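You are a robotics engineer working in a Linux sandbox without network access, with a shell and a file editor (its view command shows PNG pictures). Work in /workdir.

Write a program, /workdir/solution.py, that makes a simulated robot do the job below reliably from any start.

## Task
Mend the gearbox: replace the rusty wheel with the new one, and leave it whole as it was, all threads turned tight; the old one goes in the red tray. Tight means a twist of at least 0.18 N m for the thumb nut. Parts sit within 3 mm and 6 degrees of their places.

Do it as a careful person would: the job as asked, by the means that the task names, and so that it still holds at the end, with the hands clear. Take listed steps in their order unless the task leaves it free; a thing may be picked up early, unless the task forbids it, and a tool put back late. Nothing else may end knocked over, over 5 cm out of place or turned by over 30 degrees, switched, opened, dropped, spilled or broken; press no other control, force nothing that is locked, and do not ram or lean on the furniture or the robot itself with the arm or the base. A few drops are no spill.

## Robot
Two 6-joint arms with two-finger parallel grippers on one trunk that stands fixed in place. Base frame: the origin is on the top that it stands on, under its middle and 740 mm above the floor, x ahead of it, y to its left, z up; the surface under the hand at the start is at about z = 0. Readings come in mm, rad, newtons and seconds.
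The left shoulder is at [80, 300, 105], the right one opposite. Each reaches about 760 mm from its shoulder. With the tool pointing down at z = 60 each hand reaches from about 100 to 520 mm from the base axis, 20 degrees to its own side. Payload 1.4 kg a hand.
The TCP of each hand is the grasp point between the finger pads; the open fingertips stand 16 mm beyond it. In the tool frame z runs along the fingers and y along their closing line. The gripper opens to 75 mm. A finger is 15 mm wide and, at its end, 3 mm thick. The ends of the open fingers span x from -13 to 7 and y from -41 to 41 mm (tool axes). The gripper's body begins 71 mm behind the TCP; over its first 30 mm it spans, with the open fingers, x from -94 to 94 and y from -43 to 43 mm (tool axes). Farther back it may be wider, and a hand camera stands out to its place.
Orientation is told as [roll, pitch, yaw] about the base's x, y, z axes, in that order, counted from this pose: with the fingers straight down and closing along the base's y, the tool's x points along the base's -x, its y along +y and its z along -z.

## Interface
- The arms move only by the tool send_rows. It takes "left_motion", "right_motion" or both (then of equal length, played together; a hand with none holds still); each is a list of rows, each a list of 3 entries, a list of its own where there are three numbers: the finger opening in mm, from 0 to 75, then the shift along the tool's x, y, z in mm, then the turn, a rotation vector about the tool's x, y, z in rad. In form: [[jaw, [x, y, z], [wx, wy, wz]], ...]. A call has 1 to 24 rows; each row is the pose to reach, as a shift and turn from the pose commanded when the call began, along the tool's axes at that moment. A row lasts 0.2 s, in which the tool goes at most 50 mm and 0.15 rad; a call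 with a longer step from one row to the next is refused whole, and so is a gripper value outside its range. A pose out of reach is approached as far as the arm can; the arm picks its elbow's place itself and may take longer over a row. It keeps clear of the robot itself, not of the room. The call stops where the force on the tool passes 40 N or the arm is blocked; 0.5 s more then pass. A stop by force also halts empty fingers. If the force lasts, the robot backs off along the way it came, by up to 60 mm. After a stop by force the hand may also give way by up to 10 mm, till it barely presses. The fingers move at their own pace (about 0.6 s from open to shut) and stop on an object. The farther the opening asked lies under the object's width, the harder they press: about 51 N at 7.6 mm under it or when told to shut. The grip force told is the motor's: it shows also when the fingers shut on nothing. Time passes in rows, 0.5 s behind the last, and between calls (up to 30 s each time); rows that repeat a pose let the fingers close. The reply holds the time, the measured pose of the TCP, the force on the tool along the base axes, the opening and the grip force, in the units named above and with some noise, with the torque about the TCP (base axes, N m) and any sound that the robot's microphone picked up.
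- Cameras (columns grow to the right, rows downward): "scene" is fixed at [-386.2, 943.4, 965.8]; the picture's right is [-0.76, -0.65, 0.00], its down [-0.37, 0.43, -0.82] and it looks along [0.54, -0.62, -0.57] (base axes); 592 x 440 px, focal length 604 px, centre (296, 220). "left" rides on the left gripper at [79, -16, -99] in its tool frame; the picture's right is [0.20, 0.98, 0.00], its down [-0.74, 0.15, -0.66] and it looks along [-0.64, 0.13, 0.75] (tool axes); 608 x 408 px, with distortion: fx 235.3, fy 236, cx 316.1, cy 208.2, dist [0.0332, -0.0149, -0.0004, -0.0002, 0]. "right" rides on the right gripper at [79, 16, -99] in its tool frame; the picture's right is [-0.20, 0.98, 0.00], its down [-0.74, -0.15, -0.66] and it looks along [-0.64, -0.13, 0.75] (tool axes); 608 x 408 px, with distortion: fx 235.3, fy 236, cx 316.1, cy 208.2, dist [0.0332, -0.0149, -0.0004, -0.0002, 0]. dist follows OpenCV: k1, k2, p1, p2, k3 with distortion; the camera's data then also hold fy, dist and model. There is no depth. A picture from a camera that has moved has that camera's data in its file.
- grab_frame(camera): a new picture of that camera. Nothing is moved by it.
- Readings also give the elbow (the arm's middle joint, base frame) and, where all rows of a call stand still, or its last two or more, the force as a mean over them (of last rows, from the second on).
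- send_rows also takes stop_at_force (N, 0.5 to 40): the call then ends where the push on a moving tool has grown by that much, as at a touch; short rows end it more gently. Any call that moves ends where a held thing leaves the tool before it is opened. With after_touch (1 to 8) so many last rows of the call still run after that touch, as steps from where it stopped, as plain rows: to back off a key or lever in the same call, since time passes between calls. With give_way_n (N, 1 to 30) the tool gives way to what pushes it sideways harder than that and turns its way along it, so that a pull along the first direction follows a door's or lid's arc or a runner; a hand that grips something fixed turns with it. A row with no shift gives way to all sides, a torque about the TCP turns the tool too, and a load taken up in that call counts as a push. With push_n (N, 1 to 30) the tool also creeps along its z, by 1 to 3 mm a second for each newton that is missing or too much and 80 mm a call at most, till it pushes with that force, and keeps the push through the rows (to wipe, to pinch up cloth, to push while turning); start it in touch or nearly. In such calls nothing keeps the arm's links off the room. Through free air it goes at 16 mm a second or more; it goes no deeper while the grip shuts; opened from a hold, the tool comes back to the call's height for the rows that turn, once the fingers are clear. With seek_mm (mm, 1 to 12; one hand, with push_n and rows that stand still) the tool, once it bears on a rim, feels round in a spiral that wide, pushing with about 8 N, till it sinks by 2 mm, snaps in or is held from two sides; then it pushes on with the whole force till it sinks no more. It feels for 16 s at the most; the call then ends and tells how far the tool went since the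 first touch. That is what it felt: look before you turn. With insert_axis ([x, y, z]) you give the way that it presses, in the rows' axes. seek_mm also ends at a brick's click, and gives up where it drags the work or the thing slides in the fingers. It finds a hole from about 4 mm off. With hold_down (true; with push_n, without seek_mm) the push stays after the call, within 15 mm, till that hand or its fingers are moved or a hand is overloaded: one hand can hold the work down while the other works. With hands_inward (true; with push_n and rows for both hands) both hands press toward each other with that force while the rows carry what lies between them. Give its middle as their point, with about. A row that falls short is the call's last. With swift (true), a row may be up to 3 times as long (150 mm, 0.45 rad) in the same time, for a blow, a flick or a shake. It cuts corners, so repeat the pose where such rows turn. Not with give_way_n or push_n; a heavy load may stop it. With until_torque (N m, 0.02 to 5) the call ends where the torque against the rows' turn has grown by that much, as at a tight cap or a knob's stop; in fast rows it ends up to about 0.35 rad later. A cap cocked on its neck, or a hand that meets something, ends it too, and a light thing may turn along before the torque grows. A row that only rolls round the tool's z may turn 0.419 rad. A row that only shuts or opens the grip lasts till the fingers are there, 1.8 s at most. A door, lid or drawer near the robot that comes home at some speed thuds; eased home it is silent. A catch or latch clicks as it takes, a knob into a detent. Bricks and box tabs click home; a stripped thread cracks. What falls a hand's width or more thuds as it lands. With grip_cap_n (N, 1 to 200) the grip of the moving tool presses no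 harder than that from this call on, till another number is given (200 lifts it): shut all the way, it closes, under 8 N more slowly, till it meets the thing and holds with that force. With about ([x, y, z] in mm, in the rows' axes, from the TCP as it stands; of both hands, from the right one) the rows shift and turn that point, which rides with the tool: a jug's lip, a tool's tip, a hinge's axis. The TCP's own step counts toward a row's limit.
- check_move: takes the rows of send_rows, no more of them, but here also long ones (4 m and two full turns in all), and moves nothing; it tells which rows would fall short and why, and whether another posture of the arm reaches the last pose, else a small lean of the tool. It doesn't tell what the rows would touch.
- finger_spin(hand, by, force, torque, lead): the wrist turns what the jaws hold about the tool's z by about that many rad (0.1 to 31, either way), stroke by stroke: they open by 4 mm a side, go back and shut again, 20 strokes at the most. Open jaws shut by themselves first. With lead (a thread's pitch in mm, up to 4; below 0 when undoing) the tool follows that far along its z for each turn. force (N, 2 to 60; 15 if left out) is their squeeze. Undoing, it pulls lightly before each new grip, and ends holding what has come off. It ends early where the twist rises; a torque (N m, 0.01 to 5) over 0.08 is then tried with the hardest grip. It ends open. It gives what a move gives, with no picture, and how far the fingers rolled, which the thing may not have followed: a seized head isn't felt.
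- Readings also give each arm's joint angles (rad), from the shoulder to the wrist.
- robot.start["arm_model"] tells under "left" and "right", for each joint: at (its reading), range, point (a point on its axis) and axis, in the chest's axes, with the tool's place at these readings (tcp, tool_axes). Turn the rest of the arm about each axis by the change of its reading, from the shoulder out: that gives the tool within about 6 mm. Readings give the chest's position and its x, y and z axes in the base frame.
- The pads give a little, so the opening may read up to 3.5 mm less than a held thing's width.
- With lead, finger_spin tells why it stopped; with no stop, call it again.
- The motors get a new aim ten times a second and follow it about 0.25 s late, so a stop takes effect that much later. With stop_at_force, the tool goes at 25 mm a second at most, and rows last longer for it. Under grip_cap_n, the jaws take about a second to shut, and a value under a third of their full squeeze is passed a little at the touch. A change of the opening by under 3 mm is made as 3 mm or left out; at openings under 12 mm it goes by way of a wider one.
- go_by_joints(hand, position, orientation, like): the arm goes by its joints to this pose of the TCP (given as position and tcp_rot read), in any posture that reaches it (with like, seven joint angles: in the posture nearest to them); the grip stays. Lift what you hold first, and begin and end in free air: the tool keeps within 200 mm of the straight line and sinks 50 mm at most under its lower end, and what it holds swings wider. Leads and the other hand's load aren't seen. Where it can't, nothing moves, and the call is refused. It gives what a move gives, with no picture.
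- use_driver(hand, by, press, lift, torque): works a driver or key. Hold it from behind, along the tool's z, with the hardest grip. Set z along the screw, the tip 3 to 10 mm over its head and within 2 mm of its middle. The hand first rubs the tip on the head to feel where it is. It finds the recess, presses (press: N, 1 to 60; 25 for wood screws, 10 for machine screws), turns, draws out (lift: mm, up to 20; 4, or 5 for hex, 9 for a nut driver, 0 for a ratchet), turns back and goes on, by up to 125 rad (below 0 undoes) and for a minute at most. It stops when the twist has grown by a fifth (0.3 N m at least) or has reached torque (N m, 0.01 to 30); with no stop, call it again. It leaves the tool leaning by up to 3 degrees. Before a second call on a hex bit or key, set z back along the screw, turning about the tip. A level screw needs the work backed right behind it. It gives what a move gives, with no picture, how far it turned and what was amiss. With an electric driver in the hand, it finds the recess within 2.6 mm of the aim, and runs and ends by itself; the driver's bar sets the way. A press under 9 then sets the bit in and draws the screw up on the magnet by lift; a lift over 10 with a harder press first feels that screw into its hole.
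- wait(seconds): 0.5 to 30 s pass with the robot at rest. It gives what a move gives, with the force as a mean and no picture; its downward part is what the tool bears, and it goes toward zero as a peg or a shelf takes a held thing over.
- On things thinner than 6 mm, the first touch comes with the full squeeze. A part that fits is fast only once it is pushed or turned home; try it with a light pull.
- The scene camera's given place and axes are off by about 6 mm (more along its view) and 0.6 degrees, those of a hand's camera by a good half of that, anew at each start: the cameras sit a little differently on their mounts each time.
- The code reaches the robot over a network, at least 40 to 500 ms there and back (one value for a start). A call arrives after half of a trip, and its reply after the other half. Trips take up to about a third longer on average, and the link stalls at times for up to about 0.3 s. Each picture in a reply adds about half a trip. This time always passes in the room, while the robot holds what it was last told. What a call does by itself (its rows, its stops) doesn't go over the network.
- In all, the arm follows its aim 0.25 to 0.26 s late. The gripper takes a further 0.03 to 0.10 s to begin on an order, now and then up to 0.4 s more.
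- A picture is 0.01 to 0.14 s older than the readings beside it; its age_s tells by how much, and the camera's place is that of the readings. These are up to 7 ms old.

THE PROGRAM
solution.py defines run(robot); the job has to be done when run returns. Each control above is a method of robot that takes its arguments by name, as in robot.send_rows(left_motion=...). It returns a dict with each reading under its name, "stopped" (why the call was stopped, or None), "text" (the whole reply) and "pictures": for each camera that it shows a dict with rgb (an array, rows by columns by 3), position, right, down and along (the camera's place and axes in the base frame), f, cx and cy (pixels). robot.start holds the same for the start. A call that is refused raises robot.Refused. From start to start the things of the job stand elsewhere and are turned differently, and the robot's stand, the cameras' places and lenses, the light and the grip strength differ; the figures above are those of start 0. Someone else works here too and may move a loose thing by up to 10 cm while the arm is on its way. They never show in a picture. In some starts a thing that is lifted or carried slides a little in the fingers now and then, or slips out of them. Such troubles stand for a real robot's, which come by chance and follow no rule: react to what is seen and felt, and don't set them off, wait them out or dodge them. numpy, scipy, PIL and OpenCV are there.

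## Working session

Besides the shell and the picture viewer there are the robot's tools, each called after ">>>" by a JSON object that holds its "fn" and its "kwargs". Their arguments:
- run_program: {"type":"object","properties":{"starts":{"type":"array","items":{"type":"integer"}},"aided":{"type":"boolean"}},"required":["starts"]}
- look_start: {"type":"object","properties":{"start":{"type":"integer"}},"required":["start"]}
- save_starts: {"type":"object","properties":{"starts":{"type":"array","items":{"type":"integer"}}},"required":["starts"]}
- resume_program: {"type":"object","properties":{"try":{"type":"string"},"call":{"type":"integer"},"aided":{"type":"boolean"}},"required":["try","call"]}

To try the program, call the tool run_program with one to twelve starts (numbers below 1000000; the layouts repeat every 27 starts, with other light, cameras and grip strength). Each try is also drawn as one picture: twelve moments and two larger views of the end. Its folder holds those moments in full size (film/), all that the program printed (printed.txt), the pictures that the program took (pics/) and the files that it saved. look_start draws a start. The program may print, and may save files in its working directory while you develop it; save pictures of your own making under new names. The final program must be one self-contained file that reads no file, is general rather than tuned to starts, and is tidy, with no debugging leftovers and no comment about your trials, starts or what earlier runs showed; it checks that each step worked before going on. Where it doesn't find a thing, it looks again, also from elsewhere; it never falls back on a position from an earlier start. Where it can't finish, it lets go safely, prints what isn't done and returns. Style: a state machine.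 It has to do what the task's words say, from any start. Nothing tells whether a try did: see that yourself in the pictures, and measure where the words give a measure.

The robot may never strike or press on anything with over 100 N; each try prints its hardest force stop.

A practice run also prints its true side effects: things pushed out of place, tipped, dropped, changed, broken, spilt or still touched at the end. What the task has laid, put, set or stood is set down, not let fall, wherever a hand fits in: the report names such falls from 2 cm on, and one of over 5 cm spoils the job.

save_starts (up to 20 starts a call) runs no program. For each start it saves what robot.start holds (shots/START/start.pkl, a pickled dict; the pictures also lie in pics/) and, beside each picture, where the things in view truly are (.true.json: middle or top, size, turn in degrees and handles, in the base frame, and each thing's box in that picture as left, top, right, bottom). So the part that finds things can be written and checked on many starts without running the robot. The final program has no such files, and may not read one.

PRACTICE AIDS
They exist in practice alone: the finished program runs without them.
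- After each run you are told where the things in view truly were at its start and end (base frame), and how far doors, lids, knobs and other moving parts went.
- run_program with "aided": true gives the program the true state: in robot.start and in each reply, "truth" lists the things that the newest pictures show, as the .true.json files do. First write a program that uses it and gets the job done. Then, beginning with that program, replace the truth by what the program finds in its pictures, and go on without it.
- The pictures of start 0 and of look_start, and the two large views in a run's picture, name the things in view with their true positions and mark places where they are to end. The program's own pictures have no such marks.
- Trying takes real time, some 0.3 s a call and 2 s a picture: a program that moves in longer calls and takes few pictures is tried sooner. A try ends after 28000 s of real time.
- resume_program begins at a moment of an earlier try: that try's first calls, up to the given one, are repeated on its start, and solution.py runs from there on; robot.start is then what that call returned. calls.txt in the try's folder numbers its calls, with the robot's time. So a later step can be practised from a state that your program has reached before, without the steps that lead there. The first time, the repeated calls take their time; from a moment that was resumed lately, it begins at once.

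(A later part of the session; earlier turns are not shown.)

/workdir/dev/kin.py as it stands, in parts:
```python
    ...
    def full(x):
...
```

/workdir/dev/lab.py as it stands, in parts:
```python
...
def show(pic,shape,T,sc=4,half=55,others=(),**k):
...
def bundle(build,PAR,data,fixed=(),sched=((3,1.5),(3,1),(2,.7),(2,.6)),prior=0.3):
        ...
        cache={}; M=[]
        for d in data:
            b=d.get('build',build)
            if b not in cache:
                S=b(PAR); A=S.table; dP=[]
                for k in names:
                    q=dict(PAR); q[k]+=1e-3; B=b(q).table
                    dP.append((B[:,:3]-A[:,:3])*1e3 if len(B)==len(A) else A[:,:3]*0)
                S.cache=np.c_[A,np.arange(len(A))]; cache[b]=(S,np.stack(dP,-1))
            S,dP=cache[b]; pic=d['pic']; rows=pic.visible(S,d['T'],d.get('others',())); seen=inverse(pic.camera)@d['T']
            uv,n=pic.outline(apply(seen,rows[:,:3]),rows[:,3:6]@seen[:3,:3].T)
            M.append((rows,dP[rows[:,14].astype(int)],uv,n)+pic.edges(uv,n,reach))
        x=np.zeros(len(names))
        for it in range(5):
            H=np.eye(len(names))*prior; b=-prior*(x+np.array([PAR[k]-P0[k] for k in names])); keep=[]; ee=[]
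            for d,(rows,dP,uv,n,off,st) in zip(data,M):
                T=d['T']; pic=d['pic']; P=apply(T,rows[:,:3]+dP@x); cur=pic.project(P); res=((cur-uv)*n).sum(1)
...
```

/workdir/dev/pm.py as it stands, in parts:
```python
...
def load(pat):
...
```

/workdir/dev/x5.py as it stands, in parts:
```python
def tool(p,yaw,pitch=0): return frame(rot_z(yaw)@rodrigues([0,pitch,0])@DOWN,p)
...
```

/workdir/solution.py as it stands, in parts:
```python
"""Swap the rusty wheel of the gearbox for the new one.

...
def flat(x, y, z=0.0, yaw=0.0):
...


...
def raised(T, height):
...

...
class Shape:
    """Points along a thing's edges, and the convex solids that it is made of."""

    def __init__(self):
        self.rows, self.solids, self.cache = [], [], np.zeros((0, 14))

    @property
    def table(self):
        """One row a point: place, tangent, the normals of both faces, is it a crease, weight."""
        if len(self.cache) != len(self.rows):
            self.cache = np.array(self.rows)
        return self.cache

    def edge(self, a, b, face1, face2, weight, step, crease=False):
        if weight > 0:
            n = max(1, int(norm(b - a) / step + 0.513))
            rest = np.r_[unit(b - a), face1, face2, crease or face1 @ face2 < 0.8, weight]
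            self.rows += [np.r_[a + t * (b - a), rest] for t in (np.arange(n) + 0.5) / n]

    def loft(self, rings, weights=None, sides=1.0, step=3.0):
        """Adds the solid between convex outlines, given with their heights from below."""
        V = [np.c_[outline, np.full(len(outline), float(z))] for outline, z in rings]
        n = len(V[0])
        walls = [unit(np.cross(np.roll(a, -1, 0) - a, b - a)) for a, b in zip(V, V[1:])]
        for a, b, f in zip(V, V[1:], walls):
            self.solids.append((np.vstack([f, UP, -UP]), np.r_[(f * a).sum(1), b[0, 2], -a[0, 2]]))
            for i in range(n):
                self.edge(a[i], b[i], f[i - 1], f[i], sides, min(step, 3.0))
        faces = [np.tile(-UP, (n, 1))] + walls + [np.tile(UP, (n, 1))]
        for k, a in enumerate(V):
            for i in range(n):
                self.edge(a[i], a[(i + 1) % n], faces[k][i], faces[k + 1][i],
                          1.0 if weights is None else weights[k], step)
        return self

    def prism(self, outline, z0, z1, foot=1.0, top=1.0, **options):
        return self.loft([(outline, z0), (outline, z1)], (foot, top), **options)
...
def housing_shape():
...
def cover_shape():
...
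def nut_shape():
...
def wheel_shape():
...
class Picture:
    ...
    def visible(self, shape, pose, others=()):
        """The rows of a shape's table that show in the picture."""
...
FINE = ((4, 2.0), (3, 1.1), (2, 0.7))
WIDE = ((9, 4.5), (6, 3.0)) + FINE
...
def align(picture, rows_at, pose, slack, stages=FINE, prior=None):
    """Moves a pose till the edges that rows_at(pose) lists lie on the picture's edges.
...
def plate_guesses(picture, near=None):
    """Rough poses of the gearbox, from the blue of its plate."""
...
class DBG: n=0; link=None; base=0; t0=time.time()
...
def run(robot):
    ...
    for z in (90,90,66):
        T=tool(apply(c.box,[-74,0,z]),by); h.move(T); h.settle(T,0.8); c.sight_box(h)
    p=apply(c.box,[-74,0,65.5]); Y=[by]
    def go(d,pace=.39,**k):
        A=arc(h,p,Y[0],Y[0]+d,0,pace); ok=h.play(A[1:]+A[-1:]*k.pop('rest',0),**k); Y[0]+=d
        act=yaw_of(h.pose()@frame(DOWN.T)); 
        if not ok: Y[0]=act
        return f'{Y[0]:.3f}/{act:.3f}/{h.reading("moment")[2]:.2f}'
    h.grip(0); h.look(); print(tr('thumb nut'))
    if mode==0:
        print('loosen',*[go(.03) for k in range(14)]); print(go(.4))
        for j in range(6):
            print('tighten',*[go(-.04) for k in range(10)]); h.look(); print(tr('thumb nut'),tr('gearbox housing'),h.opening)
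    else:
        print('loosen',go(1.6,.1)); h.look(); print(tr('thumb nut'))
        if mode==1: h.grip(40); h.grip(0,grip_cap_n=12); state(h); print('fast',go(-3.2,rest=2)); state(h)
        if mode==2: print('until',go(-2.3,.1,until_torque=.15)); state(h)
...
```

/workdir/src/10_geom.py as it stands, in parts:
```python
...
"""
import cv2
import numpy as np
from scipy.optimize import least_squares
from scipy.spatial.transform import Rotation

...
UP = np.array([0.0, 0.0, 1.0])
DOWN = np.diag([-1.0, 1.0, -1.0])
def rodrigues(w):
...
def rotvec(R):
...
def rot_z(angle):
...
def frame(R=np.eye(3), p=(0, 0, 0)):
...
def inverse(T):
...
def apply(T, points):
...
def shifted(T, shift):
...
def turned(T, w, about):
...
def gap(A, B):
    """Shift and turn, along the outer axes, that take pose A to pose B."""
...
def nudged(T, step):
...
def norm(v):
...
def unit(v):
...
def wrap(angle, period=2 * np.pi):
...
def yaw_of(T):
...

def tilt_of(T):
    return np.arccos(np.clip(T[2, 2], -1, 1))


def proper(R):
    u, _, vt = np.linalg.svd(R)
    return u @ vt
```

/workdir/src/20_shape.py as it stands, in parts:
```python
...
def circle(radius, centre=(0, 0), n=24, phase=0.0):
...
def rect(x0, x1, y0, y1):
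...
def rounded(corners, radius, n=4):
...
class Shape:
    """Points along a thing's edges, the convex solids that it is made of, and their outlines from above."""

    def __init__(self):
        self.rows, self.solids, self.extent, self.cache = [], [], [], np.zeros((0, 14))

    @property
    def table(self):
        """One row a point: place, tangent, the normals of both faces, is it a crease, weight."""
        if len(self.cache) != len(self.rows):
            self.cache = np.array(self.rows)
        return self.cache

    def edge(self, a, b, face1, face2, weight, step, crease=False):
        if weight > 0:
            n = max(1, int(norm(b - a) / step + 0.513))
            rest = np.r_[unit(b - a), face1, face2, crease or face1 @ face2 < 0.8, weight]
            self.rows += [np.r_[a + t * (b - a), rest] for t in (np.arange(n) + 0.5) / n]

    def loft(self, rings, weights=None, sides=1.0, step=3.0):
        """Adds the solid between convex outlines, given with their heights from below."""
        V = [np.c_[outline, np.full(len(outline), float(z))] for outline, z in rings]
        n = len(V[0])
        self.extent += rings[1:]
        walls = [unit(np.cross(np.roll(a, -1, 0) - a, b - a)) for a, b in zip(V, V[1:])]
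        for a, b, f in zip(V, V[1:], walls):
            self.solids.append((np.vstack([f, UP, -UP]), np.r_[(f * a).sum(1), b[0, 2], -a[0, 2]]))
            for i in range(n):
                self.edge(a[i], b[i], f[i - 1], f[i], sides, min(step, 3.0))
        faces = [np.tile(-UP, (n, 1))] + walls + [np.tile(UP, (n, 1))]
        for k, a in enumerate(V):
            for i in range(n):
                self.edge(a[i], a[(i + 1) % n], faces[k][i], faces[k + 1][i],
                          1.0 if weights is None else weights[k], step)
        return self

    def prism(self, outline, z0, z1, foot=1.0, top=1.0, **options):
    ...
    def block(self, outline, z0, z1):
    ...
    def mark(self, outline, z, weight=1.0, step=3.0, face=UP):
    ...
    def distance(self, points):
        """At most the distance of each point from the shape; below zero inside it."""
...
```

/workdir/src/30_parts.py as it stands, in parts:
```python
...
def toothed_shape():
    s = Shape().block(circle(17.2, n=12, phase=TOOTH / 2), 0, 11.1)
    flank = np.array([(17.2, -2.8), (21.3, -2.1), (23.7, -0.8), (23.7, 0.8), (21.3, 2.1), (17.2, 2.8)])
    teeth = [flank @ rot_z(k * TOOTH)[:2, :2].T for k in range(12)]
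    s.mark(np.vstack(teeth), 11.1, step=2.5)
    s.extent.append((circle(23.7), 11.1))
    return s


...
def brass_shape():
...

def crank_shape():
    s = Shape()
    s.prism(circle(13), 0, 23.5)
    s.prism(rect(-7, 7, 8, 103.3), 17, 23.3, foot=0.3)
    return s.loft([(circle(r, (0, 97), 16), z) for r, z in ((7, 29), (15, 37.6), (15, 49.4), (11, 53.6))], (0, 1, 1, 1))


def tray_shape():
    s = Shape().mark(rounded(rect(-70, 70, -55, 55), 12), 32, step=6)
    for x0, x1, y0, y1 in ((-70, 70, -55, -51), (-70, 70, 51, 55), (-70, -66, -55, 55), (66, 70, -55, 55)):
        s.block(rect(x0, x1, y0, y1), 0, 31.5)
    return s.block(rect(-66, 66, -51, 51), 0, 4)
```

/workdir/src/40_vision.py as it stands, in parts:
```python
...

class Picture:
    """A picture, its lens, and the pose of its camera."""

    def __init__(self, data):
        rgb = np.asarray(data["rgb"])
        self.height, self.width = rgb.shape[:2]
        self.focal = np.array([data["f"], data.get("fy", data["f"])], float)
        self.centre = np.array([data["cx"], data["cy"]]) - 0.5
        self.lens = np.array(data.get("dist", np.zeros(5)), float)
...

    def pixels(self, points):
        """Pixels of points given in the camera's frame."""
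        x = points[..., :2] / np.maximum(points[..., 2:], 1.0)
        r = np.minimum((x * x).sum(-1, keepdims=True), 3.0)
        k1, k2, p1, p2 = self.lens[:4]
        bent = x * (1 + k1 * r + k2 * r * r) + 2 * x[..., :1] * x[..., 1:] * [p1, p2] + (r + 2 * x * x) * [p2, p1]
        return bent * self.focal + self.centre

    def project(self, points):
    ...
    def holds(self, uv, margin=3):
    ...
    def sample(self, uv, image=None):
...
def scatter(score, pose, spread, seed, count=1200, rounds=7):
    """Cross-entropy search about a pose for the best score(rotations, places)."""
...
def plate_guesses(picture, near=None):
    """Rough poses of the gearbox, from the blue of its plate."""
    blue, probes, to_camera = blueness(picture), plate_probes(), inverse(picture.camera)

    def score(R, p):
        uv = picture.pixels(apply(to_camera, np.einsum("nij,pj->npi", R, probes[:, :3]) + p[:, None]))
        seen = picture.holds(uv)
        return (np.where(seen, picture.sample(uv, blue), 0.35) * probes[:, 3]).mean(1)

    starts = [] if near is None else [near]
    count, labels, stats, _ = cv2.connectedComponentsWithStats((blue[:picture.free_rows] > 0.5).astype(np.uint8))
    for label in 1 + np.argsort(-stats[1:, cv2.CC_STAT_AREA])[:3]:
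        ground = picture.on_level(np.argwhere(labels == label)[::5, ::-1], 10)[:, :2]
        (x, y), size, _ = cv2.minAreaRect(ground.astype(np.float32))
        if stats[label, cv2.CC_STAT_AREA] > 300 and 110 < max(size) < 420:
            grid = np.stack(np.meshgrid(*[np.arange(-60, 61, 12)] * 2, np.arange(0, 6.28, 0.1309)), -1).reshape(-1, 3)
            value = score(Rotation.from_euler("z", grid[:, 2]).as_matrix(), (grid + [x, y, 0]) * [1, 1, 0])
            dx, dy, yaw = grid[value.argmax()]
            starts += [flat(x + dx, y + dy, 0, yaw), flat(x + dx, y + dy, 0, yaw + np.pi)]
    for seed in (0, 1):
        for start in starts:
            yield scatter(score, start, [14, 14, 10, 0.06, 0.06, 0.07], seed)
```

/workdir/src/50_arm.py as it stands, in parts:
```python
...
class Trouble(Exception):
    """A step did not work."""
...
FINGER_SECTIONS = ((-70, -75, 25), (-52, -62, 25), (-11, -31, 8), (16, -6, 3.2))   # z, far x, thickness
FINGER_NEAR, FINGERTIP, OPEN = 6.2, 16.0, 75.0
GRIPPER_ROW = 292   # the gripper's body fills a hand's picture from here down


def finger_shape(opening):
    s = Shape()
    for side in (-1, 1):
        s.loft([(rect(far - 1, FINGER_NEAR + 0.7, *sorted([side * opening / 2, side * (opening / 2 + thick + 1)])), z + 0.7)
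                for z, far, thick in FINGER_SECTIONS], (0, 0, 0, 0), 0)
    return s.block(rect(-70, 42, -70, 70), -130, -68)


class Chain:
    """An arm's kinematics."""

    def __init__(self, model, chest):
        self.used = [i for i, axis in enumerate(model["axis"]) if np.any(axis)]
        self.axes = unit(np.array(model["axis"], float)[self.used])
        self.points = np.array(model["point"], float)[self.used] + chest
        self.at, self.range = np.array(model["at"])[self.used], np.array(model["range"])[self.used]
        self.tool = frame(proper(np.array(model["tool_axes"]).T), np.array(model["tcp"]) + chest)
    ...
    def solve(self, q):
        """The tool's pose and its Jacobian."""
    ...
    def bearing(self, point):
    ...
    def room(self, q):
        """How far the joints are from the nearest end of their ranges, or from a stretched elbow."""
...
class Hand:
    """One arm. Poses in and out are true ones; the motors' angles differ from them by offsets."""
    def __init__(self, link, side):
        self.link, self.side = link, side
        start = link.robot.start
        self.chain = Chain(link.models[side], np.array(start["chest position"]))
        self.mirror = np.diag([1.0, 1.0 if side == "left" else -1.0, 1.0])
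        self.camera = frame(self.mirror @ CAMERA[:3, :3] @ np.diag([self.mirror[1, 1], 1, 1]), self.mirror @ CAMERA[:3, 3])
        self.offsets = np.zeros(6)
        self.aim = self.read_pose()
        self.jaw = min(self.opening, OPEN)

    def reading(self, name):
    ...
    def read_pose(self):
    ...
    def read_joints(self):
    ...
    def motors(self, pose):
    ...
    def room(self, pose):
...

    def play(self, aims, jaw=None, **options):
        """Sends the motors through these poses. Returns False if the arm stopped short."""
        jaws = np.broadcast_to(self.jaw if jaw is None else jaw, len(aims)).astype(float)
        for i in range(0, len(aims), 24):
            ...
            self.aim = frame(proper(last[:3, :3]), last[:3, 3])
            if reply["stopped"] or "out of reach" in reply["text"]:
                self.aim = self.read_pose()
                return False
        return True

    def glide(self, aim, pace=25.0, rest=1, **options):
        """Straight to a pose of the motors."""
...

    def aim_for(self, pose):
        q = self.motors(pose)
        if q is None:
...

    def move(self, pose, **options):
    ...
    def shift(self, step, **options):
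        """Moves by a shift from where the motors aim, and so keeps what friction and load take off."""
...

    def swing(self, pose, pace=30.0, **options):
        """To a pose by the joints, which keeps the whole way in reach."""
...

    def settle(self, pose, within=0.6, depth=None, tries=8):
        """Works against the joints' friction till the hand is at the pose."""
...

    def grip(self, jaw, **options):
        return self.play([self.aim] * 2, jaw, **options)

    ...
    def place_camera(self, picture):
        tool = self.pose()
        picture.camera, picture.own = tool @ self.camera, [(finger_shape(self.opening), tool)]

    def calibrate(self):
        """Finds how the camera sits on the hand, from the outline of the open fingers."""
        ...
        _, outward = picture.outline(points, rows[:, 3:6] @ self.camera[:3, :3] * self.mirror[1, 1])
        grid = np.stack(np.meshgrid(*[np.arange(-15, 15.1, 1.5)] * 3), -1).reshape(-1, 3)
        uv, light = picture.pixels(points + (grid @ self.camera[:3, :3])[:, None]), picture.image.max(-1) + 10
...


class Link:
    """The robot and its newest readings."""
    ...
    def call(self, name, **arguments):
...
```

```bash
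cd /workdir && python3 - <<'E'
s=open('src/10_geom.py').read()
s=s.replace('import cv2\nimport numpy as np\nfrom scipy.optimize import least_squares\n','from collections import Counter\nfrom enum import Enum\nfrom functools import cached_property, lru_cache\n\nimport cv2\nimport numpy as np\n')
s=s.replace('''def tilt_of(T):''','''def pointing(p, heading, lean=0.0):
    """A tool's pose: fingers down, camera on the side opposite the heading, fingertips leant toward it."""
    return frame(rot_z(heading) @ rodrigues([0, -lean, 0]) @ DOWN, p)


def heading_of(tool):
    return yaw_of(tool[:3, :3] @ DOWN)


def tilt_of(T):''').replace("np.clip(T[2, 2], -1, 1)","min(abs(T[2, 2]), 1)")
s=s.replace('''def proper(R):''','''def lattice(*axes):
    return np.stack(np.meshgrid(*axes, indexing="ij"), -1).reshape(-1, len(axes))


def proper(R):''')
open('src/10_geom.py','w').write(s)
s=open('src/20_shape.py').read()
s=s.replace('''    """Points along a thing's edges, the convex solids that it is made of, and their outlines from above."""

    def __init__(self):
        self.rows, self.solids, self.extent, self.cache = [], [], [], np.zeros((0, 14))

    @property
    def table(self):
        """One row a point: place, tangent, the normals of both faces, is it a crease, weight."""
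        if len(self.cache) != len(self.rows):
            self.cache = np.array(self.rows)
        return self.cache
''','''    """Points along a thing's edges, and the convex solids that it is made of."""

    def __init__(self):
        self.rows, self.solids, self.hulls = [], [], []

    @cached_property
    def table(self):
        """One row a point: place, tangent, the normals of both faces, is it a crease, weight."""
        return np.array(self.rows).reshape(-1, 14)

    @cached_property
    def skin(self):
        """Points all over the edges of the solids."""
        pairs = [pair for a, b in self.hulls
                 for pair in (*zip(a, b), *zip(a, np.roll(a, 1, 0)), *zip(b, np.roll(b, 1, 0)))]
        points = np.vstack([np.linspace(a, b, 2 + int(norm(b - a) / 7)) for a, b in pairs])
        return points[np.unique((points / 4).round(), axis=0, return_index=True)[1]]

    @cached_property
    def probes(self):
        """Points well inside the shape, and points on the table round about it."""
        low, high = self.skin.min(0), self.skin.max(0)
        grid = lattice(*[np.arange(a - 12, b + 12, 3.0) for a, b in zip(low[:2], high[:2])], np.arange(2, high[2], 4))
        depth = self.distance(grid)
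        aside = depth.reshape(-1, (grid[:, 2] == grid[:, 2].max()).size // (grid[:, 2] == 2).sum()).min(1)
        around = grid[grid[:, 2] == 2][(aside > 6) & (aside < 10)]
        return [np.random.default_rng(0).permutation(p)[:40] for p in (grid[depth < -1.5], around)]
''').replace("(grid[:, 2] == grid[:, 2].max()).size // (grid[:, 2] == 2).sum()","len(levels)").replace('''        grid = lattice(*[np.arange(a - 12, b + 12, 3.0) for a, b in zip(low[:2], high[:2])], np.arange(2, high[2], 4))
''','''        levels = np.arange(2, high[2], 4)
        grid = lattice(*[np.arange(a - 12, b + 12, 3.0) for a, b in zip(low[:2], high[:2])], levels)
''')
s=s.replace("        self.extent += rings[1:]\n","        self.hulls += zip(V, V[1:])\n")
open('src/20_shape.py','w').write(s)
s=open('src/30_parts.py').read()
s=s.replace("    s.extent.append((circle(23.7), 11.1))\n","    s.hulls.append(tuple(np.c_[circle(23.7), np.full(24, z)] for z in (0, 11.1)))\n")
a=s.index('def crank_shape'); 
s=s[:a]+'''def crank_shape():
    s = Shape().loft([(circle(r), z) for r, z in ((13.05, 0), (13.05, 24), (11.1, 26.2))], (1, 0.7, 0.5))
    s.prism(rect(-7.1, 7.1, 11, 103), 17, 23.2, foot=0, step=4, sides=0)
    knob = ((7, 29), (14.65, 36.7), (14.65, 48.5), (10.65, 52.7))
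    return s.loft([(circle(r, (0, 97.2), 16), z) for r, z in knob], (0, 0.5, 0.5, 1))


def tray_shape():
    s = Shape().mark(rounded(rect(-67.2, 67.2, -52.5, 52.5), 10), 31.5, step=6)
    for x0, x1, y0, y1 in ((-67, 67, -52, -48), (-67, 67, 48, 52), (-67, -63, -52, 52), (63, 67, -52, 52)):
        s.block(rect(x0, x1, y0, y1), 0, 31)
    return s.block(rect(-64, 64, -49, 49), 0, 4)


def pole_shape():
    return Shape().block(circle(55, n=12), 0, 90).block(circle(30, n=12), 90, 400)


'''
open('src/30_parts.py','w').write(s)

s=open('src/40_vision.py').read()
s=s.replace('''    def pixels(self, points):''','''    @cached_property
    def tint(self):
        """Warmth and greenness against the grey of the gripper, and brightness against the whole picture."""
        light = np.log(cv2.GaussianBlur(self.image, (0, 0), 0.8) + 6)
        red, green, blue = light.transpose(2, 0, 1)
        warm, lush, bright = red - blue, green - (red + blue) / 2, light.mean(-1)
        gripper = np.s_[330:, 200:420]
        return warm - np.median(warm[gripper]), lush - np.median(lush[gripper]), bright - np.median(bright[:self.free_rows])

    def hue(self, *names):
        """For each pixel, from 0 to 1, how well it has one of these colours."""
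        def within(value, low, high, soft):
            return np.clip(0.5 + np.minimum(value - low, high - value) / soft, 0, 1)
        warm, lush, _ = self.tint
        return np.max([within(warm, *HUES[n][0], 0.08) * within(lush, *HUES[n][1], 0.03) for n in names], 0)

    def covered(self, things):
        """The pixels that the hand, or one of these (shape, pose) pairs, may cover."""
        mask = np.zeros((self.height, self.width), np.uint8)
        mask[self.free_rows:] = 1
        for shape, pose in [*self.own, *things]:
            for rings in shape.hulls:
                local = apply(inverse(self.camera) @ pose, np.vstack(rings))
                if local[:, 2].min() > 10:
                    cv2.fillConvexPoly(mask, cv2.convexHull(self.pixels(local).clip(-3000, 3000).astype(np.int32)), 1)
        return cv2.dilate(mask, np.ones((7, 7), np.uint8)).astype(np.float32)

    def pixels(self, points):''',1)
s=s.replace('''class Picture:''','''HUES = {   # ranges of warmth and greenness
    "wood": ((0.14, 0.6), (-0.025, 0.11)),
    "grey": ((-0.25, 0.14), (-0.07, 0.07)),
    "rust": ((0.45, 1.1), (-0.16, -0.015)),
    "red": ((0.45, 9), (-9, -0.16)),
}


class Picture:''',1)
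s=s.replace("grid = np.stack(np.meshgrid(*[np.arange(-60, 61, 12)] * 2, np.arange(0, 6.28, 0.1309)), -1).reshape(-1, 3)","grid = lattice(*[np.arange(-60, 61, 12)] * 2, np.arange(0, 6.28, 0.1309))")
s=s.rstrip('\n')+'''


class Finder:
    """Looks in a picture for a shape of some colours, past the things that are known to be there."""

    def __init__(self, picture, shape, hues, known):
        self.picture, self.shape = picture, shape
        self.unseen = picture.covered(known)
        self.hue = cv2.GaussianBlur(picture.hue(*hues), (0, 0), 1.2) * (1 - self.unseen)

    def score(self, R, p):
        """For each pose, by how much more the colours fill the shape than what is round it."""
        shares = []
        for probes in self.shape.probes:
            uv = self.picture.project(np.einsum("...ij,pj->...pi", R, probes) + p[:, None])
            inside = self.picture.holds(uv)
            seen = (inside * (1 - self.picture.sample(uv, self.unseen))).sum(1)
            shares.append((inside * self.picture.sample(uv, self.hue)).sum(1) / np.maximum(seen, 0.7 * len(probes)))
        return shares[0] - 0.8 * shares[1]

    def guesses(self, spots, stances, count=5):
        """The likeliest poses, of those with one of the stances at one of the spots."""
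        uv = self.picture.project(spots + 6 * UP)
        spots = spots[self.picture.holds(uv) & (self.picture.sample(uv.reshape(-1, 1, 2), self.hue)[:, 0] > 0.4)]
        if not len(spots):
            return
        scores = np.array([self.score(T[:3, :3], spots + T[:3, 3]) for T in stances])
        for _ in range(count):
            stance, spot = np.unravel_index(scores.argmax(), scores.shape)
            if scores[stance, spot] < 0.3:
                return
            scores[:, norm(spots - spots[spot]) < 16] = 0
            yield scatter(self.score, shifted(stances[stance], spots[spot]), [3, 3, 0.3, 0.004, 0.004, 0.1], 0, 300, 4)


'''
open('src/40_vision.py','w').write(s)

s=open('src/50_arm.py').read()
a=s.index('def finger_shape'); b=s.index('class Chain')
s=s[:a]+'''@lru_cache(None)
def finger_shape(opening):
    s = Shape()
    for side in (-1, 1):
        s.loft([(rect(far - 1, FINGER_NEAR + 0.7, *sorted([side * opening / 2, side * (opening / 2 + thick + 1)])), z + 0.7)
                for z, far, thick in FINGER_SECTIONS], (0, 0, 0, 0), 0)
    return s


def hand_points(opening):
    return np.vstack([finger_shape(round(opening)).skin, np.c_[circle(100), np.full(24, -71)]])


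'''+s[b:]
s=s.replace("finger_shape(self.opening)","finger_shape(round(self.opening))")
s=s.replace("grid = np.stack(np.meshgrid(*[np.arange(-15, 15.1, 1.5)] * 3), -1).reshape(-1, 3)","grid = lattice(*[np.arange(-15, 15.1, 1.5)] * 3)")
s=s.replace("GRIPPER_ROW = 292 ","NEAREST = 170.0     # nearer to its foot, a hand meets its own arm\nGRIPPER_ROW = 292 ")
s=s.replace('''        self.aim = self.read_pose()
        self.jaw''','''        self.aim, self.aim_known = self.read_pose(), True
        self.jaw''')
s=s.replace('''    def play(self, aims''','''    def radius(self, pose):
        return norm(pose[:2, 3] - self.chain.foot)

    def roll(self, pose):
        return wrap(heading_of(pose) - self.chain.bearing(pose[:3, 3]))

    def reaches(self, pose):
        return NEAREST < self.radius(pose) < 620 and self.room(pose) > 0.05

    def strain(self, pose):
        """How awkward a pose is for this arm."""
        radius = self.radius(pose)
        return 0.2 * self.roll(pose) ** 2 + 3 * tilt_of(pose) + max(0, radius - 330, 220 - radius) / 100

    def leaned(self, pose):
        """The pose, with the fingers leant outward as far as it takes to reach it."""
        outward = unit(pose[:2, 3] - self.chain.foot)
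        for angle in np.arange(0, 0.8, 0.05):
            tried = turned(pose, angle * np.array([outward[1], -outward[0], 0]), pose[:3, 3])
            if self.room(tried) > 0.02:
                return tried
        raise Trouble(f"the {self.side} hand can't reach")

    def way(self, start, goal):
        """Poses from one to another, round the arm's foot and within the turn of its wrist."""
        ends = np.array([[*T[:3, 3], self.roll(T), *rotvec(rot_z(-heading_of(T)) @ T[:3, :3] @ DOWN)] for T in (start, goal)])
        span, least = ends[1] - ends[0], min(NEAREST + 20, self.radius(start), self.radius(goal))
        poses = []
        for row in np.linspace(*ends, 2 + int(max(norm(span[:2]) / 25, abs(span[3]) / 0.2))):
            out = row[:2] - self.chain.foot
            p = np.r_[self.chain.foot + unit(out) * max(norm(out), least), row[2]]
            poses.append(frame(rot_z(self.chain.bearing(p) + row[3]) @ rodrigues(row[4:]) @ DOWN, p))
        return poses

    def play(self, aims''')
s=s.replace('''                self.aim = self.read_pose()
                return False''','''                self.aim, self.aim_known = self.read_pose(), False
                return False''')
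a=s.index('    def glide'); b=s.index('    def aim_for')
s=s[:a]+'''    def glide(self, *aims, pace=30.0, rest=1, **options):
        """In straight lines through these poses of the motors."""
        rows = []
        for start, aim in zip([self.aim, *aims], aims):
            way = gap(start, aim)
            n = int(np.ceil(max(norm(way[:3]) / pace, norm(way[3:]) / 0.14, 1e-3)))
            rows += [nudged(start, way * i / n) for i in range(1, n + 1)]
        return self.play(rows + rows[-1:] * rest, **options)

'''+s[b:]
a=s.index('    def swing'); b=s.index('    def settle')
s=s[:a]+'''    def regain_aim(self):
        """A stop leaves the motors' aim unknown. In free air this sets it anew."""
        if not self.aim_known:
            self.aim, self.aim_known = self.read_pose(), True
            self.link.call("go_by_joints", hand=self.side, position=self.reading("position"),
                           orientation=self.reading("tcp_rot"), like=self.reading("joint angles"))

'''+s[b:]
open('src/50_arm.py','w').write(s)
E
sed -i 's/finger_shape(D\[.opening.\])/finger_shape(round(D["opening"]))/; s/S.cache=np.c_\[A,np.arange(len(A))\]/S.table=np.c_[A,np.arange(len(A))]/' dev/lab.py; grep -n "def probes" -A12 src/20_shape.py
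```

```text
44:    def probes(self):
45-        """Points well inside the shape, and points on the table round about it."""
46-        low, high = self.skin.min(0), self.skin.max(0)
47-        levels = np.arange(2, high[2], 4)
48-        grid = lattice(*[np.arange(a - 12, b + 12, 3.0) for a, b in zip(low[:2], high[:2])], levels)
49-        depth = self.distance(grid)
50-        aside = depth.reshape(-1, len(levels)).min(1)
51-        around = grid[grid[:, 2] == 2][(aside > 6) & (aside < 10)]
52-        return [np.random.default_rng(0).permutation(p)[:40] for p in (grid[depth < -1.5], around)]
53-
54-    def edge(self, a, b, face1, face2, weight, step, crease=False):
55-        if weight > 0:
56-            n = max(1, int(norm(b - a) / step + 0.513))
```

```bash
cd /workdir && sed -i 's/np.arange(a - 12, b + 12, 3.0)/np.arange(a - 14, b + 14, 3.0)/; s/(aside > 6) \& (aside < 10)/(aside > 8) \& (aside < 12)/' src/20_shape.py && python3 - <<'E'
s=open('src/50_arm.py').read()
s=s.replace('''        self.offsets = np.zeros(6)
''','''        self.offsets, self.calibrated, self.load = np.zeros(6), False, None
''')
s=s.replace('''            if reply["stopped"] or "out of reach" in reply["text"]:
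                self.aim, self.aim_known = self.read_pose(), False
                return False
        return True
''','''            stopped = reply["stopped"] or "out of reach" in reply["text"]
            if stopped:
                self.aim, self.aim_known = self.read_pose(), False
            self.check_load()
            if stopped:
                return False
        return True

    def check_load(self):
        part = self.load
        if part and self.opening < part.width - 5:
            part.lose(self.pose() @ part.held)
            raise Trouble(f"the {part.name} has slipped out")
''')
a=s.index('    def settle'); b=s.index('    def grip(')
s=s[:a]+'''    def settle(self, pose, within=0.6, depth=1.0, angle=0.016, tries=8):
        """Works against the joints' friction till the hand is at the pose."""
        goal, boost, before = self.aim_for(pose), 1.0, None
        for _ in range(tries):
            error = gap(self.chain.pose(self.read_joints()), goal)
            if norm(error[:2]) < within and abs(error[2]) < depth and norm(error[3:]) < angle:
                return True
            stuck = before is not None and norm(error[:3] - before) < 0.35 * norm(before)
            boost, before = min(boost * 1.5, 2.0) if stuck else 0.85, error[:3]
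            step = np.r_[error[:3] * min(boost, max(1.0, 1.6 / norm(error[:3]))), 0.7 * error[3:]]
            if norm(gap(goal, nudged(self.aim, step))[:3]) > 15 or not self.glide(nudged(self.aim, step), rest=0):
                break
        return False

    def lead(self):
        """How far the motors aim above the hand, which tells how hard it pulls or pushes."""
        return self.aim[2, 3] - self.read_pose()[2, 3]

    def wiggle(self, radius, twist):
        """Circles out and in again, with a twist to and fro."""
        t = np.linspace(0, 1, 25)[1:]
        size, phase = np.minimum(1, np.minimum(2.5 * t, 4 * (1 - t))), 2 * np.pi * 3.7 * t
        steps = np.c_[radius * np.cos(phase), radius * np.sin(phase), np.zeros((24, 3)), twist * np.sin(0.62 * phase)]
        return self.play([nudged(self.aim, step) for step in steps * size[:, None]])

    def roll_span(self, point):
        """The least and the greatest heading of the upright tool at a point."""
        ends = []
        for step in (-0.1, 0.1):
            heading = self.chain.bearing(point)
            while self.room(pointing(point, heading + step)) > 0.06 and abs(heading - self.chain.bearing(point)) < 2.8:
                heading += step
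            ends.append(heading)
        return ends

    def twirl(self, point, start, end, rise=0.0, **options):
        """Rolls the upright tool about the vertical through a point, from one heading to another."""
        n = int(np.ceil(abs(end - start) / 0.39 + 1e-6))
        while True:
            aims = [self.aim_for(pointing(point + UP * rise * t, start + (end - start) * t)) for t in np.linspace(0, 1, n + 1)]
            sideways = max(norm((inverse(a) @ b)[:2, 3]) for a, b in zip(aims, aims[1:]))
            if sideways < 0.95 or abs(end - start) / n < 0.14:
                break
            n = int(n * sideways / 0.95) + 1
        way = gap(self.aim, aims[0])
        steps = int(max(norm(way[:3]) / 30, norm(way[3:]) / 0.14)) + 1
        return self.play([nudged(self.aim, way * i / steps) for i in range(1, steps)] + aims, **options)

'''+s[b:]
s=s.replace('''    def calibrate(self):''','''    def find_camera(self):''')
open('src/50_arm.py','w').write(s)
E
cat > src/60_cell.py <<'E'
# ---------------------------------------------------------------- what the robot knows

ALL_ROUND = np.arange(0, 2 * np.pi - 0.01, np.pi / 12)


class Part:
    """A loose thing. It is mounted on the gearbox, held in a hand or lying about, and may be lost."""

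    def __init__(self, name, shape, hues, period, seat=None, entry=0.0, grip=(0, 0, 0), width=0.0,
                 headings=ALL_ROUND, rest=np.eye(4)):
        self.name, self.shape, self.hues = name, shape, hues
        self.period = period                    # the least turn after which it looks the same
        self.seat, self.entry = seat, entry     # its place in the gearbox, and the height where it meets its pin
        self.grip, self.width, self.headings = np.array(grip, float), width, headings
        self.rest = rest                        # how it lies on a table
        self.mounted = seat                     # its pose in the gearbox's frame
        self.lying, self.lost = None, False     # its pose in the base frame; if lost, the last one known
        self.hand = self.held = self.gripped = None

    @property
    def jaw(self):
        return self.width + 14

    def place(self, mounted=None, lying=None, hand=None, held=None):
        if self.hand:
            self.hand.load = None
        self.mounted, self.lying, self.lost = mounted, lying, False
        self.hand, self.held, self.gripped = hand, held, held
        if hand:
            hand.load = self

    def lose(self, near=None):
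        self.place(lying=near)
        self.lost = True

    def alike(self, pose):
        return [pose @ flat(0, 0, 0, yaw) for yaw in np.arange(0, 2 * np.pi - 0.01, self.period)]


class Table:
    """Where the table was bare when it was last seen."""
    STEP, CORNER, CELLS = 5.0, np.array([0.0, -680.0]), (121, 273)

    def __init__(self):
        self.points = lattice(*map(np.arange, self.CELLS), [0]).reshape(*self.CELLS, 3) * self.STEP + [*self.CORNER, 0]
        self.bare = np.zeros(self.CELLS, np.uint8)
        self.distance = np.zeros(self.CELLS)

    def learn(self, picture, carried):
        eye, uv = picture.camera[:3, 3], picture.project(self.points)
        wood = cv2.medianBlur(picture.hue("wood").astype(np.float32), 5)
        glare = (picture.hue("grey") > 0.3) & (picture.tint[2] > 0.2) & (wood < 0.5)
        unclear = np.maximum(picture.covered(carried), cv2.dilate(glare.astype(np.float32), np.ones((5, 5))))
        seen = picture.holds(uv) & (norm(self.points - eye) < 2.3 * eye[2]) & (picture.sample(uv, unclear) == 0)
        self.bare[seen] = picture.sample(uv, wood)[seen] > 0.5
        self.distance = self.STEP * cv2.distanceTransform(np.pad(self.bare, 1), cv2.DIST_L2, 5)[1:-1, 1:-1]

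    def room(self, points):
        """How far it is from each point to the nearest place that is not known to be bare."""
        cell = ((points[..., :2] - self.CORNER) / self.STEP).round().astype(int).clip(0, np.array(self.CELLS) - 1)
        return self.distance[cell[..., 0], cell[..., 1]]


def moved_rows(rows, T):
    return np.c_[apply(T, rows[:, :3]), rows[:, 3:6] @ T[:3, :3].T, rows[:, 6:]]


def best_fit(fits):
    return max(fits, key=lambda fit: fit[1])


class Cell:
    """The hands, the gearbox and the loose things, and how pictures bring them up to date."""

    def __init__(self, robot):
        self.link, self.table = Link(robot), Table()
        self.hands = [Hand(self.link, side) for side in ("right", "left")]
        self.housing, self.pole, self.box = housing_shape(), pole_shape(), None
        # Kalman filter: the gearbox's x, y and yaw, then the joint offsets of both arms
        self.state, self.spread = np.zeros(15), np.eye(15) * 0.04 ** 2

        wheel, nut, grey = wheel_shape(), nut_shape(), ("grey",)
        along_arm = np.add.outer([-np.pi / 2, np.pi / 2], [0, -0.25, 0.25]).ravel()
        self.crank = Part("crank", crank_shape(), ("grey", "red"), 2 * np.pi, flat(SHAFT, 0, 49), 63.5, (0, 0, 20.5), 26,
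                          along_arm, frame(rodrigues([-0.187, 0, 0]), (0, 0, 2.4)))
        self.nuts = [Part("thumb nut", nut, grey, TOOTH, flat(x, 0, 46.2), 58, (0, 0, 19.5), 29) for x in STUDS]
        self.cover = Part("cover", cover_shape(), grey, 2 * np.pi, flat(0, 0, 42), 60, (*KNOB, 24.5), 17.5)
        self.old, self.new = [Part(name, wheel, hues, TOOTH, flat(AXLE, 0, 28), 43, (0, 0, 34), 21)
                              for name, hues in (("rusty wheel", ("rust",)), ("new wheel", grey))]
        self.brass = Part("brass wheel", brass_shape(), (), TOOTH, flat(SHAFT, 0, 28, TOOTH / 2))
        self.tray = Part("red tray", tray_shape(), ("red",), np.pi)
        self.parts = [self.crank, *self.nuts, self.cover, self.old, self.new, self.brass, self.tray]
        self.new.lose()
        self.tray.lose()

    def pose_of(self, part):
        if part.hand:
            return part.hand.pose() @ part.held
        return part.lying if part.mounted is None else self.box @ part.mounted

    def carried(self):
        return [(hand.load.shape, self.pose_of(hand.load)) for hand in self.hands if hand.load]

    def things(self, but=None):
        """Shape and pose of all that is known to stand on the table."""
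        if self.box is None:
            return []
        standing = [p for p in self.parts if p is not but and not p.hand and not p.lost]
        return [(self.housing, self.box), (self.pole, np.eye(4))] + [(p.shape, self.pose_of(p)) for p in standing]

    def clearance(self, points, but=None):
        least = 100.0
        for shape, pose in self.things(but):
            local = apply(inverse(pose), points)
            near = local[((local > shape.skin.min(0) - 40) & (local < shape.skin.max(0) + 40)).all(1)]
            if len(near):
                least = min(least, shape.distance(near).min())
        return least

    def look(self, hand):
        picture = hand.look()
        hand.check_load()
        if hand.load:
            self.fit_held(hand.load, picture)
        if hand.calibrated:
            self.table.learn(picture, self.carried())
        return picture

    def fit_held(self, part, picture):
        """How the part sits in the fingers: about as it was gripped, unless the picture says that it has slid."""
        tool = part.hand.pose()

        def fit(held, slack, stages):
            T, share = align(picture, lambda T: moved_rows(picture.visible(part.shape, T @ held), held), tool, slack, stages)
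            return inverse(tool) @ T @ held, share

        firm = fit(part.gripped, [1.5, 0.5, 0.5, 0.005, 0.006, 0.04], FINE)
        slid = best_fit(fit(part.held, [4, 0.6, 4, 0.01, 0.1, 0.1], stages) for stages in (FINE, WIDE))
        if slid[1] > max(firm[1] + 0.04, 0.3):
            part.held = part.gripped = slid[0]
        elif firm[1] > 0.25:
            part.held = firm[0]
        return max(firm[1], slid[1])

    # -------- the gearbox

    def box_rows(self, picture, box):
        pieces = [(self.housing, np.eye(4))] + [(p.shape, p.mounted) for p in self.parts if p.mounted is not None]
        placed, carried = [(shape, box @ at) for shape, at in pieces], self.carried()
        return np.vstack([moved_rows(picture.visible(*placed[i], carried + placed[:i] + placed[i + 1:]), at)
                          for i, (_, at) in enumerate(pieces)])

    def find_box(self, picture):
        def fit(guess, stages):
            return align(picture, lambda box: self.box_rows(picture, box), guess, [15, 15, 15, 0.1, 0.1, 0.1], stages)

        best = (None, 0) if self.box is None else fit(self.box, WIDE[1:])
        if best[1] < 0.42:
            for guess in plate_guesses(picture, self.box):
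                best = best_fit([best, fit(guess, WIDE)])
                if best[1] > 0.42:
                    break
        return best

    def sight_box(self, hand):
        """Takes a picture and sets the hand's pose by the gearbox in it. None if it doesn't show."""
        picture = self.look(hand)
        seen, share = self.find_box(picture)
        if share < 0.36 or not self.reckon(hand, inverse(seen) @ hand.pose()):
            return None
        hand.place_camera(picture)
        return picture

    def reckon(self, hand, relative):
        """Brings in a sighting of the tool's pose in the gearbox's frame. False if it can't be true."""
        q, own = hand.read_joints(), 3 + 6 * self.hands.index(hand) + np.arange(6)

        def update(state, spread):
            now = state
            for _ in range(3):
                tool, J = hand.chain.solve(q + now[own])
                box = flat(now[0], now[1], 0, now[2])
                H = np.zeros((6, 15))
                H[:, own], H[0, 0], H[1, 1], H[:, 2] = J, -1, -1, -np.r_[np.cross(UP, tool[:3, 3] - box[:3, 3]), UP]
                miss = gap(tool, box @ relative) + H @ (now - state)
                S = H @ spread @ H.T + np.diag([1.0] * 3 + [0.006 ** 2] * 3) + J @ J.T * 0.004 ** 2
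                gain = np.linalg.solve(S, H @ spread).T
                now = state + gain @ miss
            return now, spread - gain @ H @ spread, miss @ np.linalg.solve(S, miss)

        state, spread, surprise = update(self.state, self.spread + np.diag([0.05, 0.05, 1e-6] + [1e-7] * 12))
        if self.box is None or surprise > 25:
            box = hand.chain.pose(q + self.state[own]) @ inverse(relative)
            spread = self.spread.copy()
            spread[:3], spread[:, :3] = 0, 0
            state, spread, surprise = update(np.r_[box[:2, 3], yaw_of(box), self.state[3:]],
                                             spread + np.diag([1e4, 1e4, 1] + [0] * 12))
            if surprise > 60:
                return False
        self.state, self.spread, self.box = state, spread, flat(state[0], state[1], 0, state[2])
        hand.offsets, hand.calibrated = state[own], True
        for _ in range(2):
            tool, J = hand.chain.solve(q + hand.offsets)
            hand.offsets = hand.offsets + np.linalg.solve(J, gap(tool, self.box @ relative))
        return True

    def fit_mounted(self, part, picture, guesses, slack):
        """The pose in the gearbox's frame that fits best, from any of the guesses, and the share of edges found."""
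        others = self.things(part) + self.carried()
        pose, share = best_fit(align(picture, lambda T: picture.visible(part.shape, T, others), self.box @ guess, slack)
                               for guess in guesses)
        return inverse(self.box) @ pose, share

    # -------- loose things

    def spot(self, part, picture):
        """Looks for a lying part in a picture, first where it was. True if it is there."""
        others = self.things(part) + self.carried()
        finder = Finder(picture, part.shape, part.hues, others)
        phases = [flat(0, 0, 0, k * TOOTH / 3) for k in ((0, 1, -1) if part in (self.old, self.new) else (0,))]
        depth = 1.0 if part is not self.new else 8.0

        def guesses():
            if not part.lost:
                yield part.lying
            yaws = np.arange(0, part.period, 0.26) if part.period > 1 else [0]
            stances = [flat(0, 0, 0, yaw) @ part.rest for yaw in yaws]
            yield from finder.guesses(self.table.points.reshape(-1, 3), stances)

        for guess in guesses():
            pose, share = best_fit(align(picture, lambda T: picture.visible(part.shape, T, others), guess @ phase,
                                         [8, 8, depth, 0.015, 0.015, 0.15], WIDE) for phase in phases)
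            if share > 0.33 and -8 < pose[2, 3] < 25 and finder.score(pose[:3, :3], pose[None, :3, 3])[0] > 0.3:
                part.place(lying=pose)
                return True
        return False


E
cat > src/70_moves.py <<'E'
# ---------------------------------------------------------------- moving about and handling parts

CRUISE, MARGIN = 52.0, 13.0   # on its way, all of a hand stays this high, and this far from known things
LEANS = (0.0, 0.19, -0.19, 0.38, 0.55)


class Handler(Cell):
    """Looks for parts, picks them up and sets them down."""

    def lift_clear(self, pose, body):
        pose = raised(pose, max(0.0, CRUISE - apply(pose, body)[:, 2].min()))
        while self.clearance(apply(pose, body)) < MARGIN and pose[2, 3] < 170:
            pose = raised(pose, 5)
        return pose

    def travel(self, hand, goal, jaw=None):
        """Straight up, across and straight down, after the other hand has made way."""
        for other in self.hands:
            if other is not hand and other.pose()[1, 3] * other.mirror[1, 1] < 270:
                self.retire(other)
        body = hand_points(max(hand.opening, jaw or 0))
        if hand.load:
            body = np.vstack([body, apply(hand.load.held, hand.load.shape.skin)])
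        way = [self.lift_clear(pose, body) for pose in hand.way(hand.pose(), goal)]
        heights = np.array([pose[2, 3] for pose in way])
        heights = np.minimum(np.maximum.accumulate(heights), np.maximum.accumulate(heights[::-1])[::-1])
        way = [hand.leaned(raised(pose, z - pose[2, 3])) for pose, z in zip(way, heights)]
        if not hand.aim_known:
            hand.shift(UP * (heights[0] - hand.pose()[2, 3]))
            hand.regain_aim()
        aims = [hand.aim_for(pose) for pose in (way[0], *way, way[-1], hand.leaned(goal))]
        if not hand.glide(*aims, jaw=jaw):
            raise Trouble(f"the {hand.side} hand was stopped on its way")

    def retire(self, hand):
        side = hand.mirror[1, 1]
        goal = pointing((255, 385 * side, 150), 0.4 * side, 0.1)
        if norm(gap(hand.pose(), goal)[:3]) > 25:
            self.travel(hand, goal)

    def viewpoint(self, hand, target, roll=0.0, height=140.0):
        """A pose from which the target shows ahead of the fingers; None if the hand has none."""
        for lean in (0.3, 0.1, 0.5, 0.7, -0.1, -0.3):
            tool = pointing((0, 0, height), hand.chain.bearing(target) + roll, lean)
            camera = tool @ hand.camera
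            ray = camera[:3, :3] @ [0, -0.42, 1]
            tool = shifted(tool, target - camera[:3, 3] - ray * (target[2] - camera[2, 3]) / ray[2])
            if tool[0, 3] < 390 and hand.reaches(tool):
                return tool
        return None

    def view(self, target, hands=None, **options):
        """Brings the nearest hand that can to where it sees the target, and returns it."""
        for hand in sorted(hands or self.hands, key=lambda h: norm(target[:2] - h.chain.foot)):
            tool = self.viewpoint(hand, np.asarray(target, float), **options)
            if tool is not None:
                self.travel(hand, tool, None if hand.load else OPEN)
                return hand
        return None

    def locate_box(self, hand):
        middle = np.array([240.0, 0, 20]) if self.box is None else apply(self.box, (0, 0, 20))
        for roll, dx, dy in ((0, 0, 0), (0.6, 0, 0), (-0.6, 0, 0), (0, -60, -110), (0, 90, 0), (0, -60, 110), (0, 90, -130), (0, 90, 130)):
            if self.view(middle + [dx, dy, 0], [hand], roll=roll, height=160) and self.sight_box(hand):
                return
        raise Trouble(f"the {hand.side} hand doesn't find the gearbox")

    def see_box(self, hand):
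        """A picture with the gearbox in it, from where the hand is."""
        picture = self.sight_box(hand) or self.sight_box(hand)
        if picture is None:
            self.locate_box(hand)
            raise Trouble("the gearbox was not where it had been")
        return picture

    def locate(self, part):
        """Looks for a lost part: round where it was, then all over the table, then from other sides."""
        if not part.lost:
            return
        places = lattice([140, 270, 400], np.arange(-520, 521, 149.0), [0])
        near = np.array([330, -330 if part is self.tray else 260, 0]) if part.lying is None else part.lying[:3, 3] * [1, 1, 0]
        places = np.vstack([near, places[np.argsort(norm(places - near))]])
        for count, roll in ((1, 0.0), (1, 0.9), (7, 0.0), (4, -0.9), (99, 0.5)):
            for place in places[:count]:
                hand = self.view(place, roll=roll)
                if hand and self.spot(part, self.look(hand)):
                    return
        raise Trouble(f"the {part.name} is nowhere to be seen")

    # -------- picking up

    def awkwardness(self, hand, tool):
        """The arm's strain, and at the gearbox how far the camera is from its best side."""
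        at_box = norm(tool[:2, 3] - self.box[:2, 3]) < 90
        return hand.strain(tool) + at_box * 0.25 * wrap(heading_of(tool) - yaw_of(self.box) - np.pi / 2) ** 2

    def can_work(self, hand, part, tool):
        """Can the hand hold the part at this pose, open its fingers there and rise?"""
        fingers = np.vstack([hand_points(part.width), hand_points(part.jaw)])
        return hand.reaches(tool) and hand.reaches(raised(tool, 24)) and self.clearance(apply(tool, fingers), part) > 0.5

    def choose_grip(self, part, goals, leans=LEANS):
        """The easiest hand and tool pose, in the part's frame, that serve for one of the goals too; else for none."""
        pose = self.pose_of(part)
        grips = [(hand, pointing(part.grip, heading, lean), abs(lean))
                 for hand in self.hands for heading in part.headings for lean in leans]
        grips = sorted(((self.awkwardness(hand, pose @ grip) + 2 * lean, hand, grip) for hand, grip, lean in grips
                        if hand.radius(pose @ grip) < 560), key=lambda option: option[0])
        best = (np.inf, None, None)
        for cost, hand, grip in grips:
            if cost < best[0] and self.can_work(hand, part, pose @ grip):
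                cost += self.best_goal(hand, part, grip, goals)[0] if goals else 0
                best = min(best, (cost, hand, grip), key=lambda option: option[0])
        if best[1] is None:
            raise Trouble(f"no hand can take the {part.name}")
        return best[1:]

    def best_goal(self, hand, part, grip, goals):
        """Cost and pose of the easiest goal for a part in this grip; None in place of it if none can be reached."""
        options = sorted(((self.awkwardness(hand, goal @ grip), goal) for goal in goals if hand.radius(goal @ grip) < 560),
                         key=lambda option: option[0])
        return next((option for option in options[:4] if self.can_work(hand, part, option[1] @ grip)), (8.0, None))

    def close_in(self, hand, part, grip):
        """Brings the open fingers round a part, with a look at each stage. False if it has been moved."""
        def tool():
            return self.pose_of(part) @ grip

        for height in (45, 22, 0, 0):
            before = tool()
            if height == 45:
                self.travel(hand, raised(before, height), part.jaw)
            elif norm(gap(hand.pose(), raised(before, height))[:3]) > 3:
                hand.move(raised(before, height), pace=12)
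            if height < 45:
                hand.settle(raised(before, height), *((1.5, 3.0, 0.03) if height else ()))
            if part.mounted is not None:
                self.see_box(hand)
            elif not self.spot(part, self.look(hand)):
                part.lose(part.lying)
                return False
            change = gap(before, tool())
            if norm(change[:2]) > 6 + height / 4 or abs(change[5]) > 0.3:
                return False
            if height == 0 and norm(gap(hand.pose(), tool())[:3]) < 1.3:
                return True
        return hand.settle(tool(), 1.5, 2.0, 0.04)

    def reach_for(self, part, goals=None, leans=LEANS):
        for _ in range(5):
            self.locate(part)
            hand, grip = self.choose_grip(part, goals, leans)
            if self.close_in(hand, part, grip):
                return hand
        raise Trouble(f"the fingers don't get round the {part.name}")

    def squeeze(self, hand, part):
        hand.grip(0)
        if abs(hand.opening - part.width + 0.7) > 3.5:
            raise Trouble(f"the fingers have missed the {part.name}")

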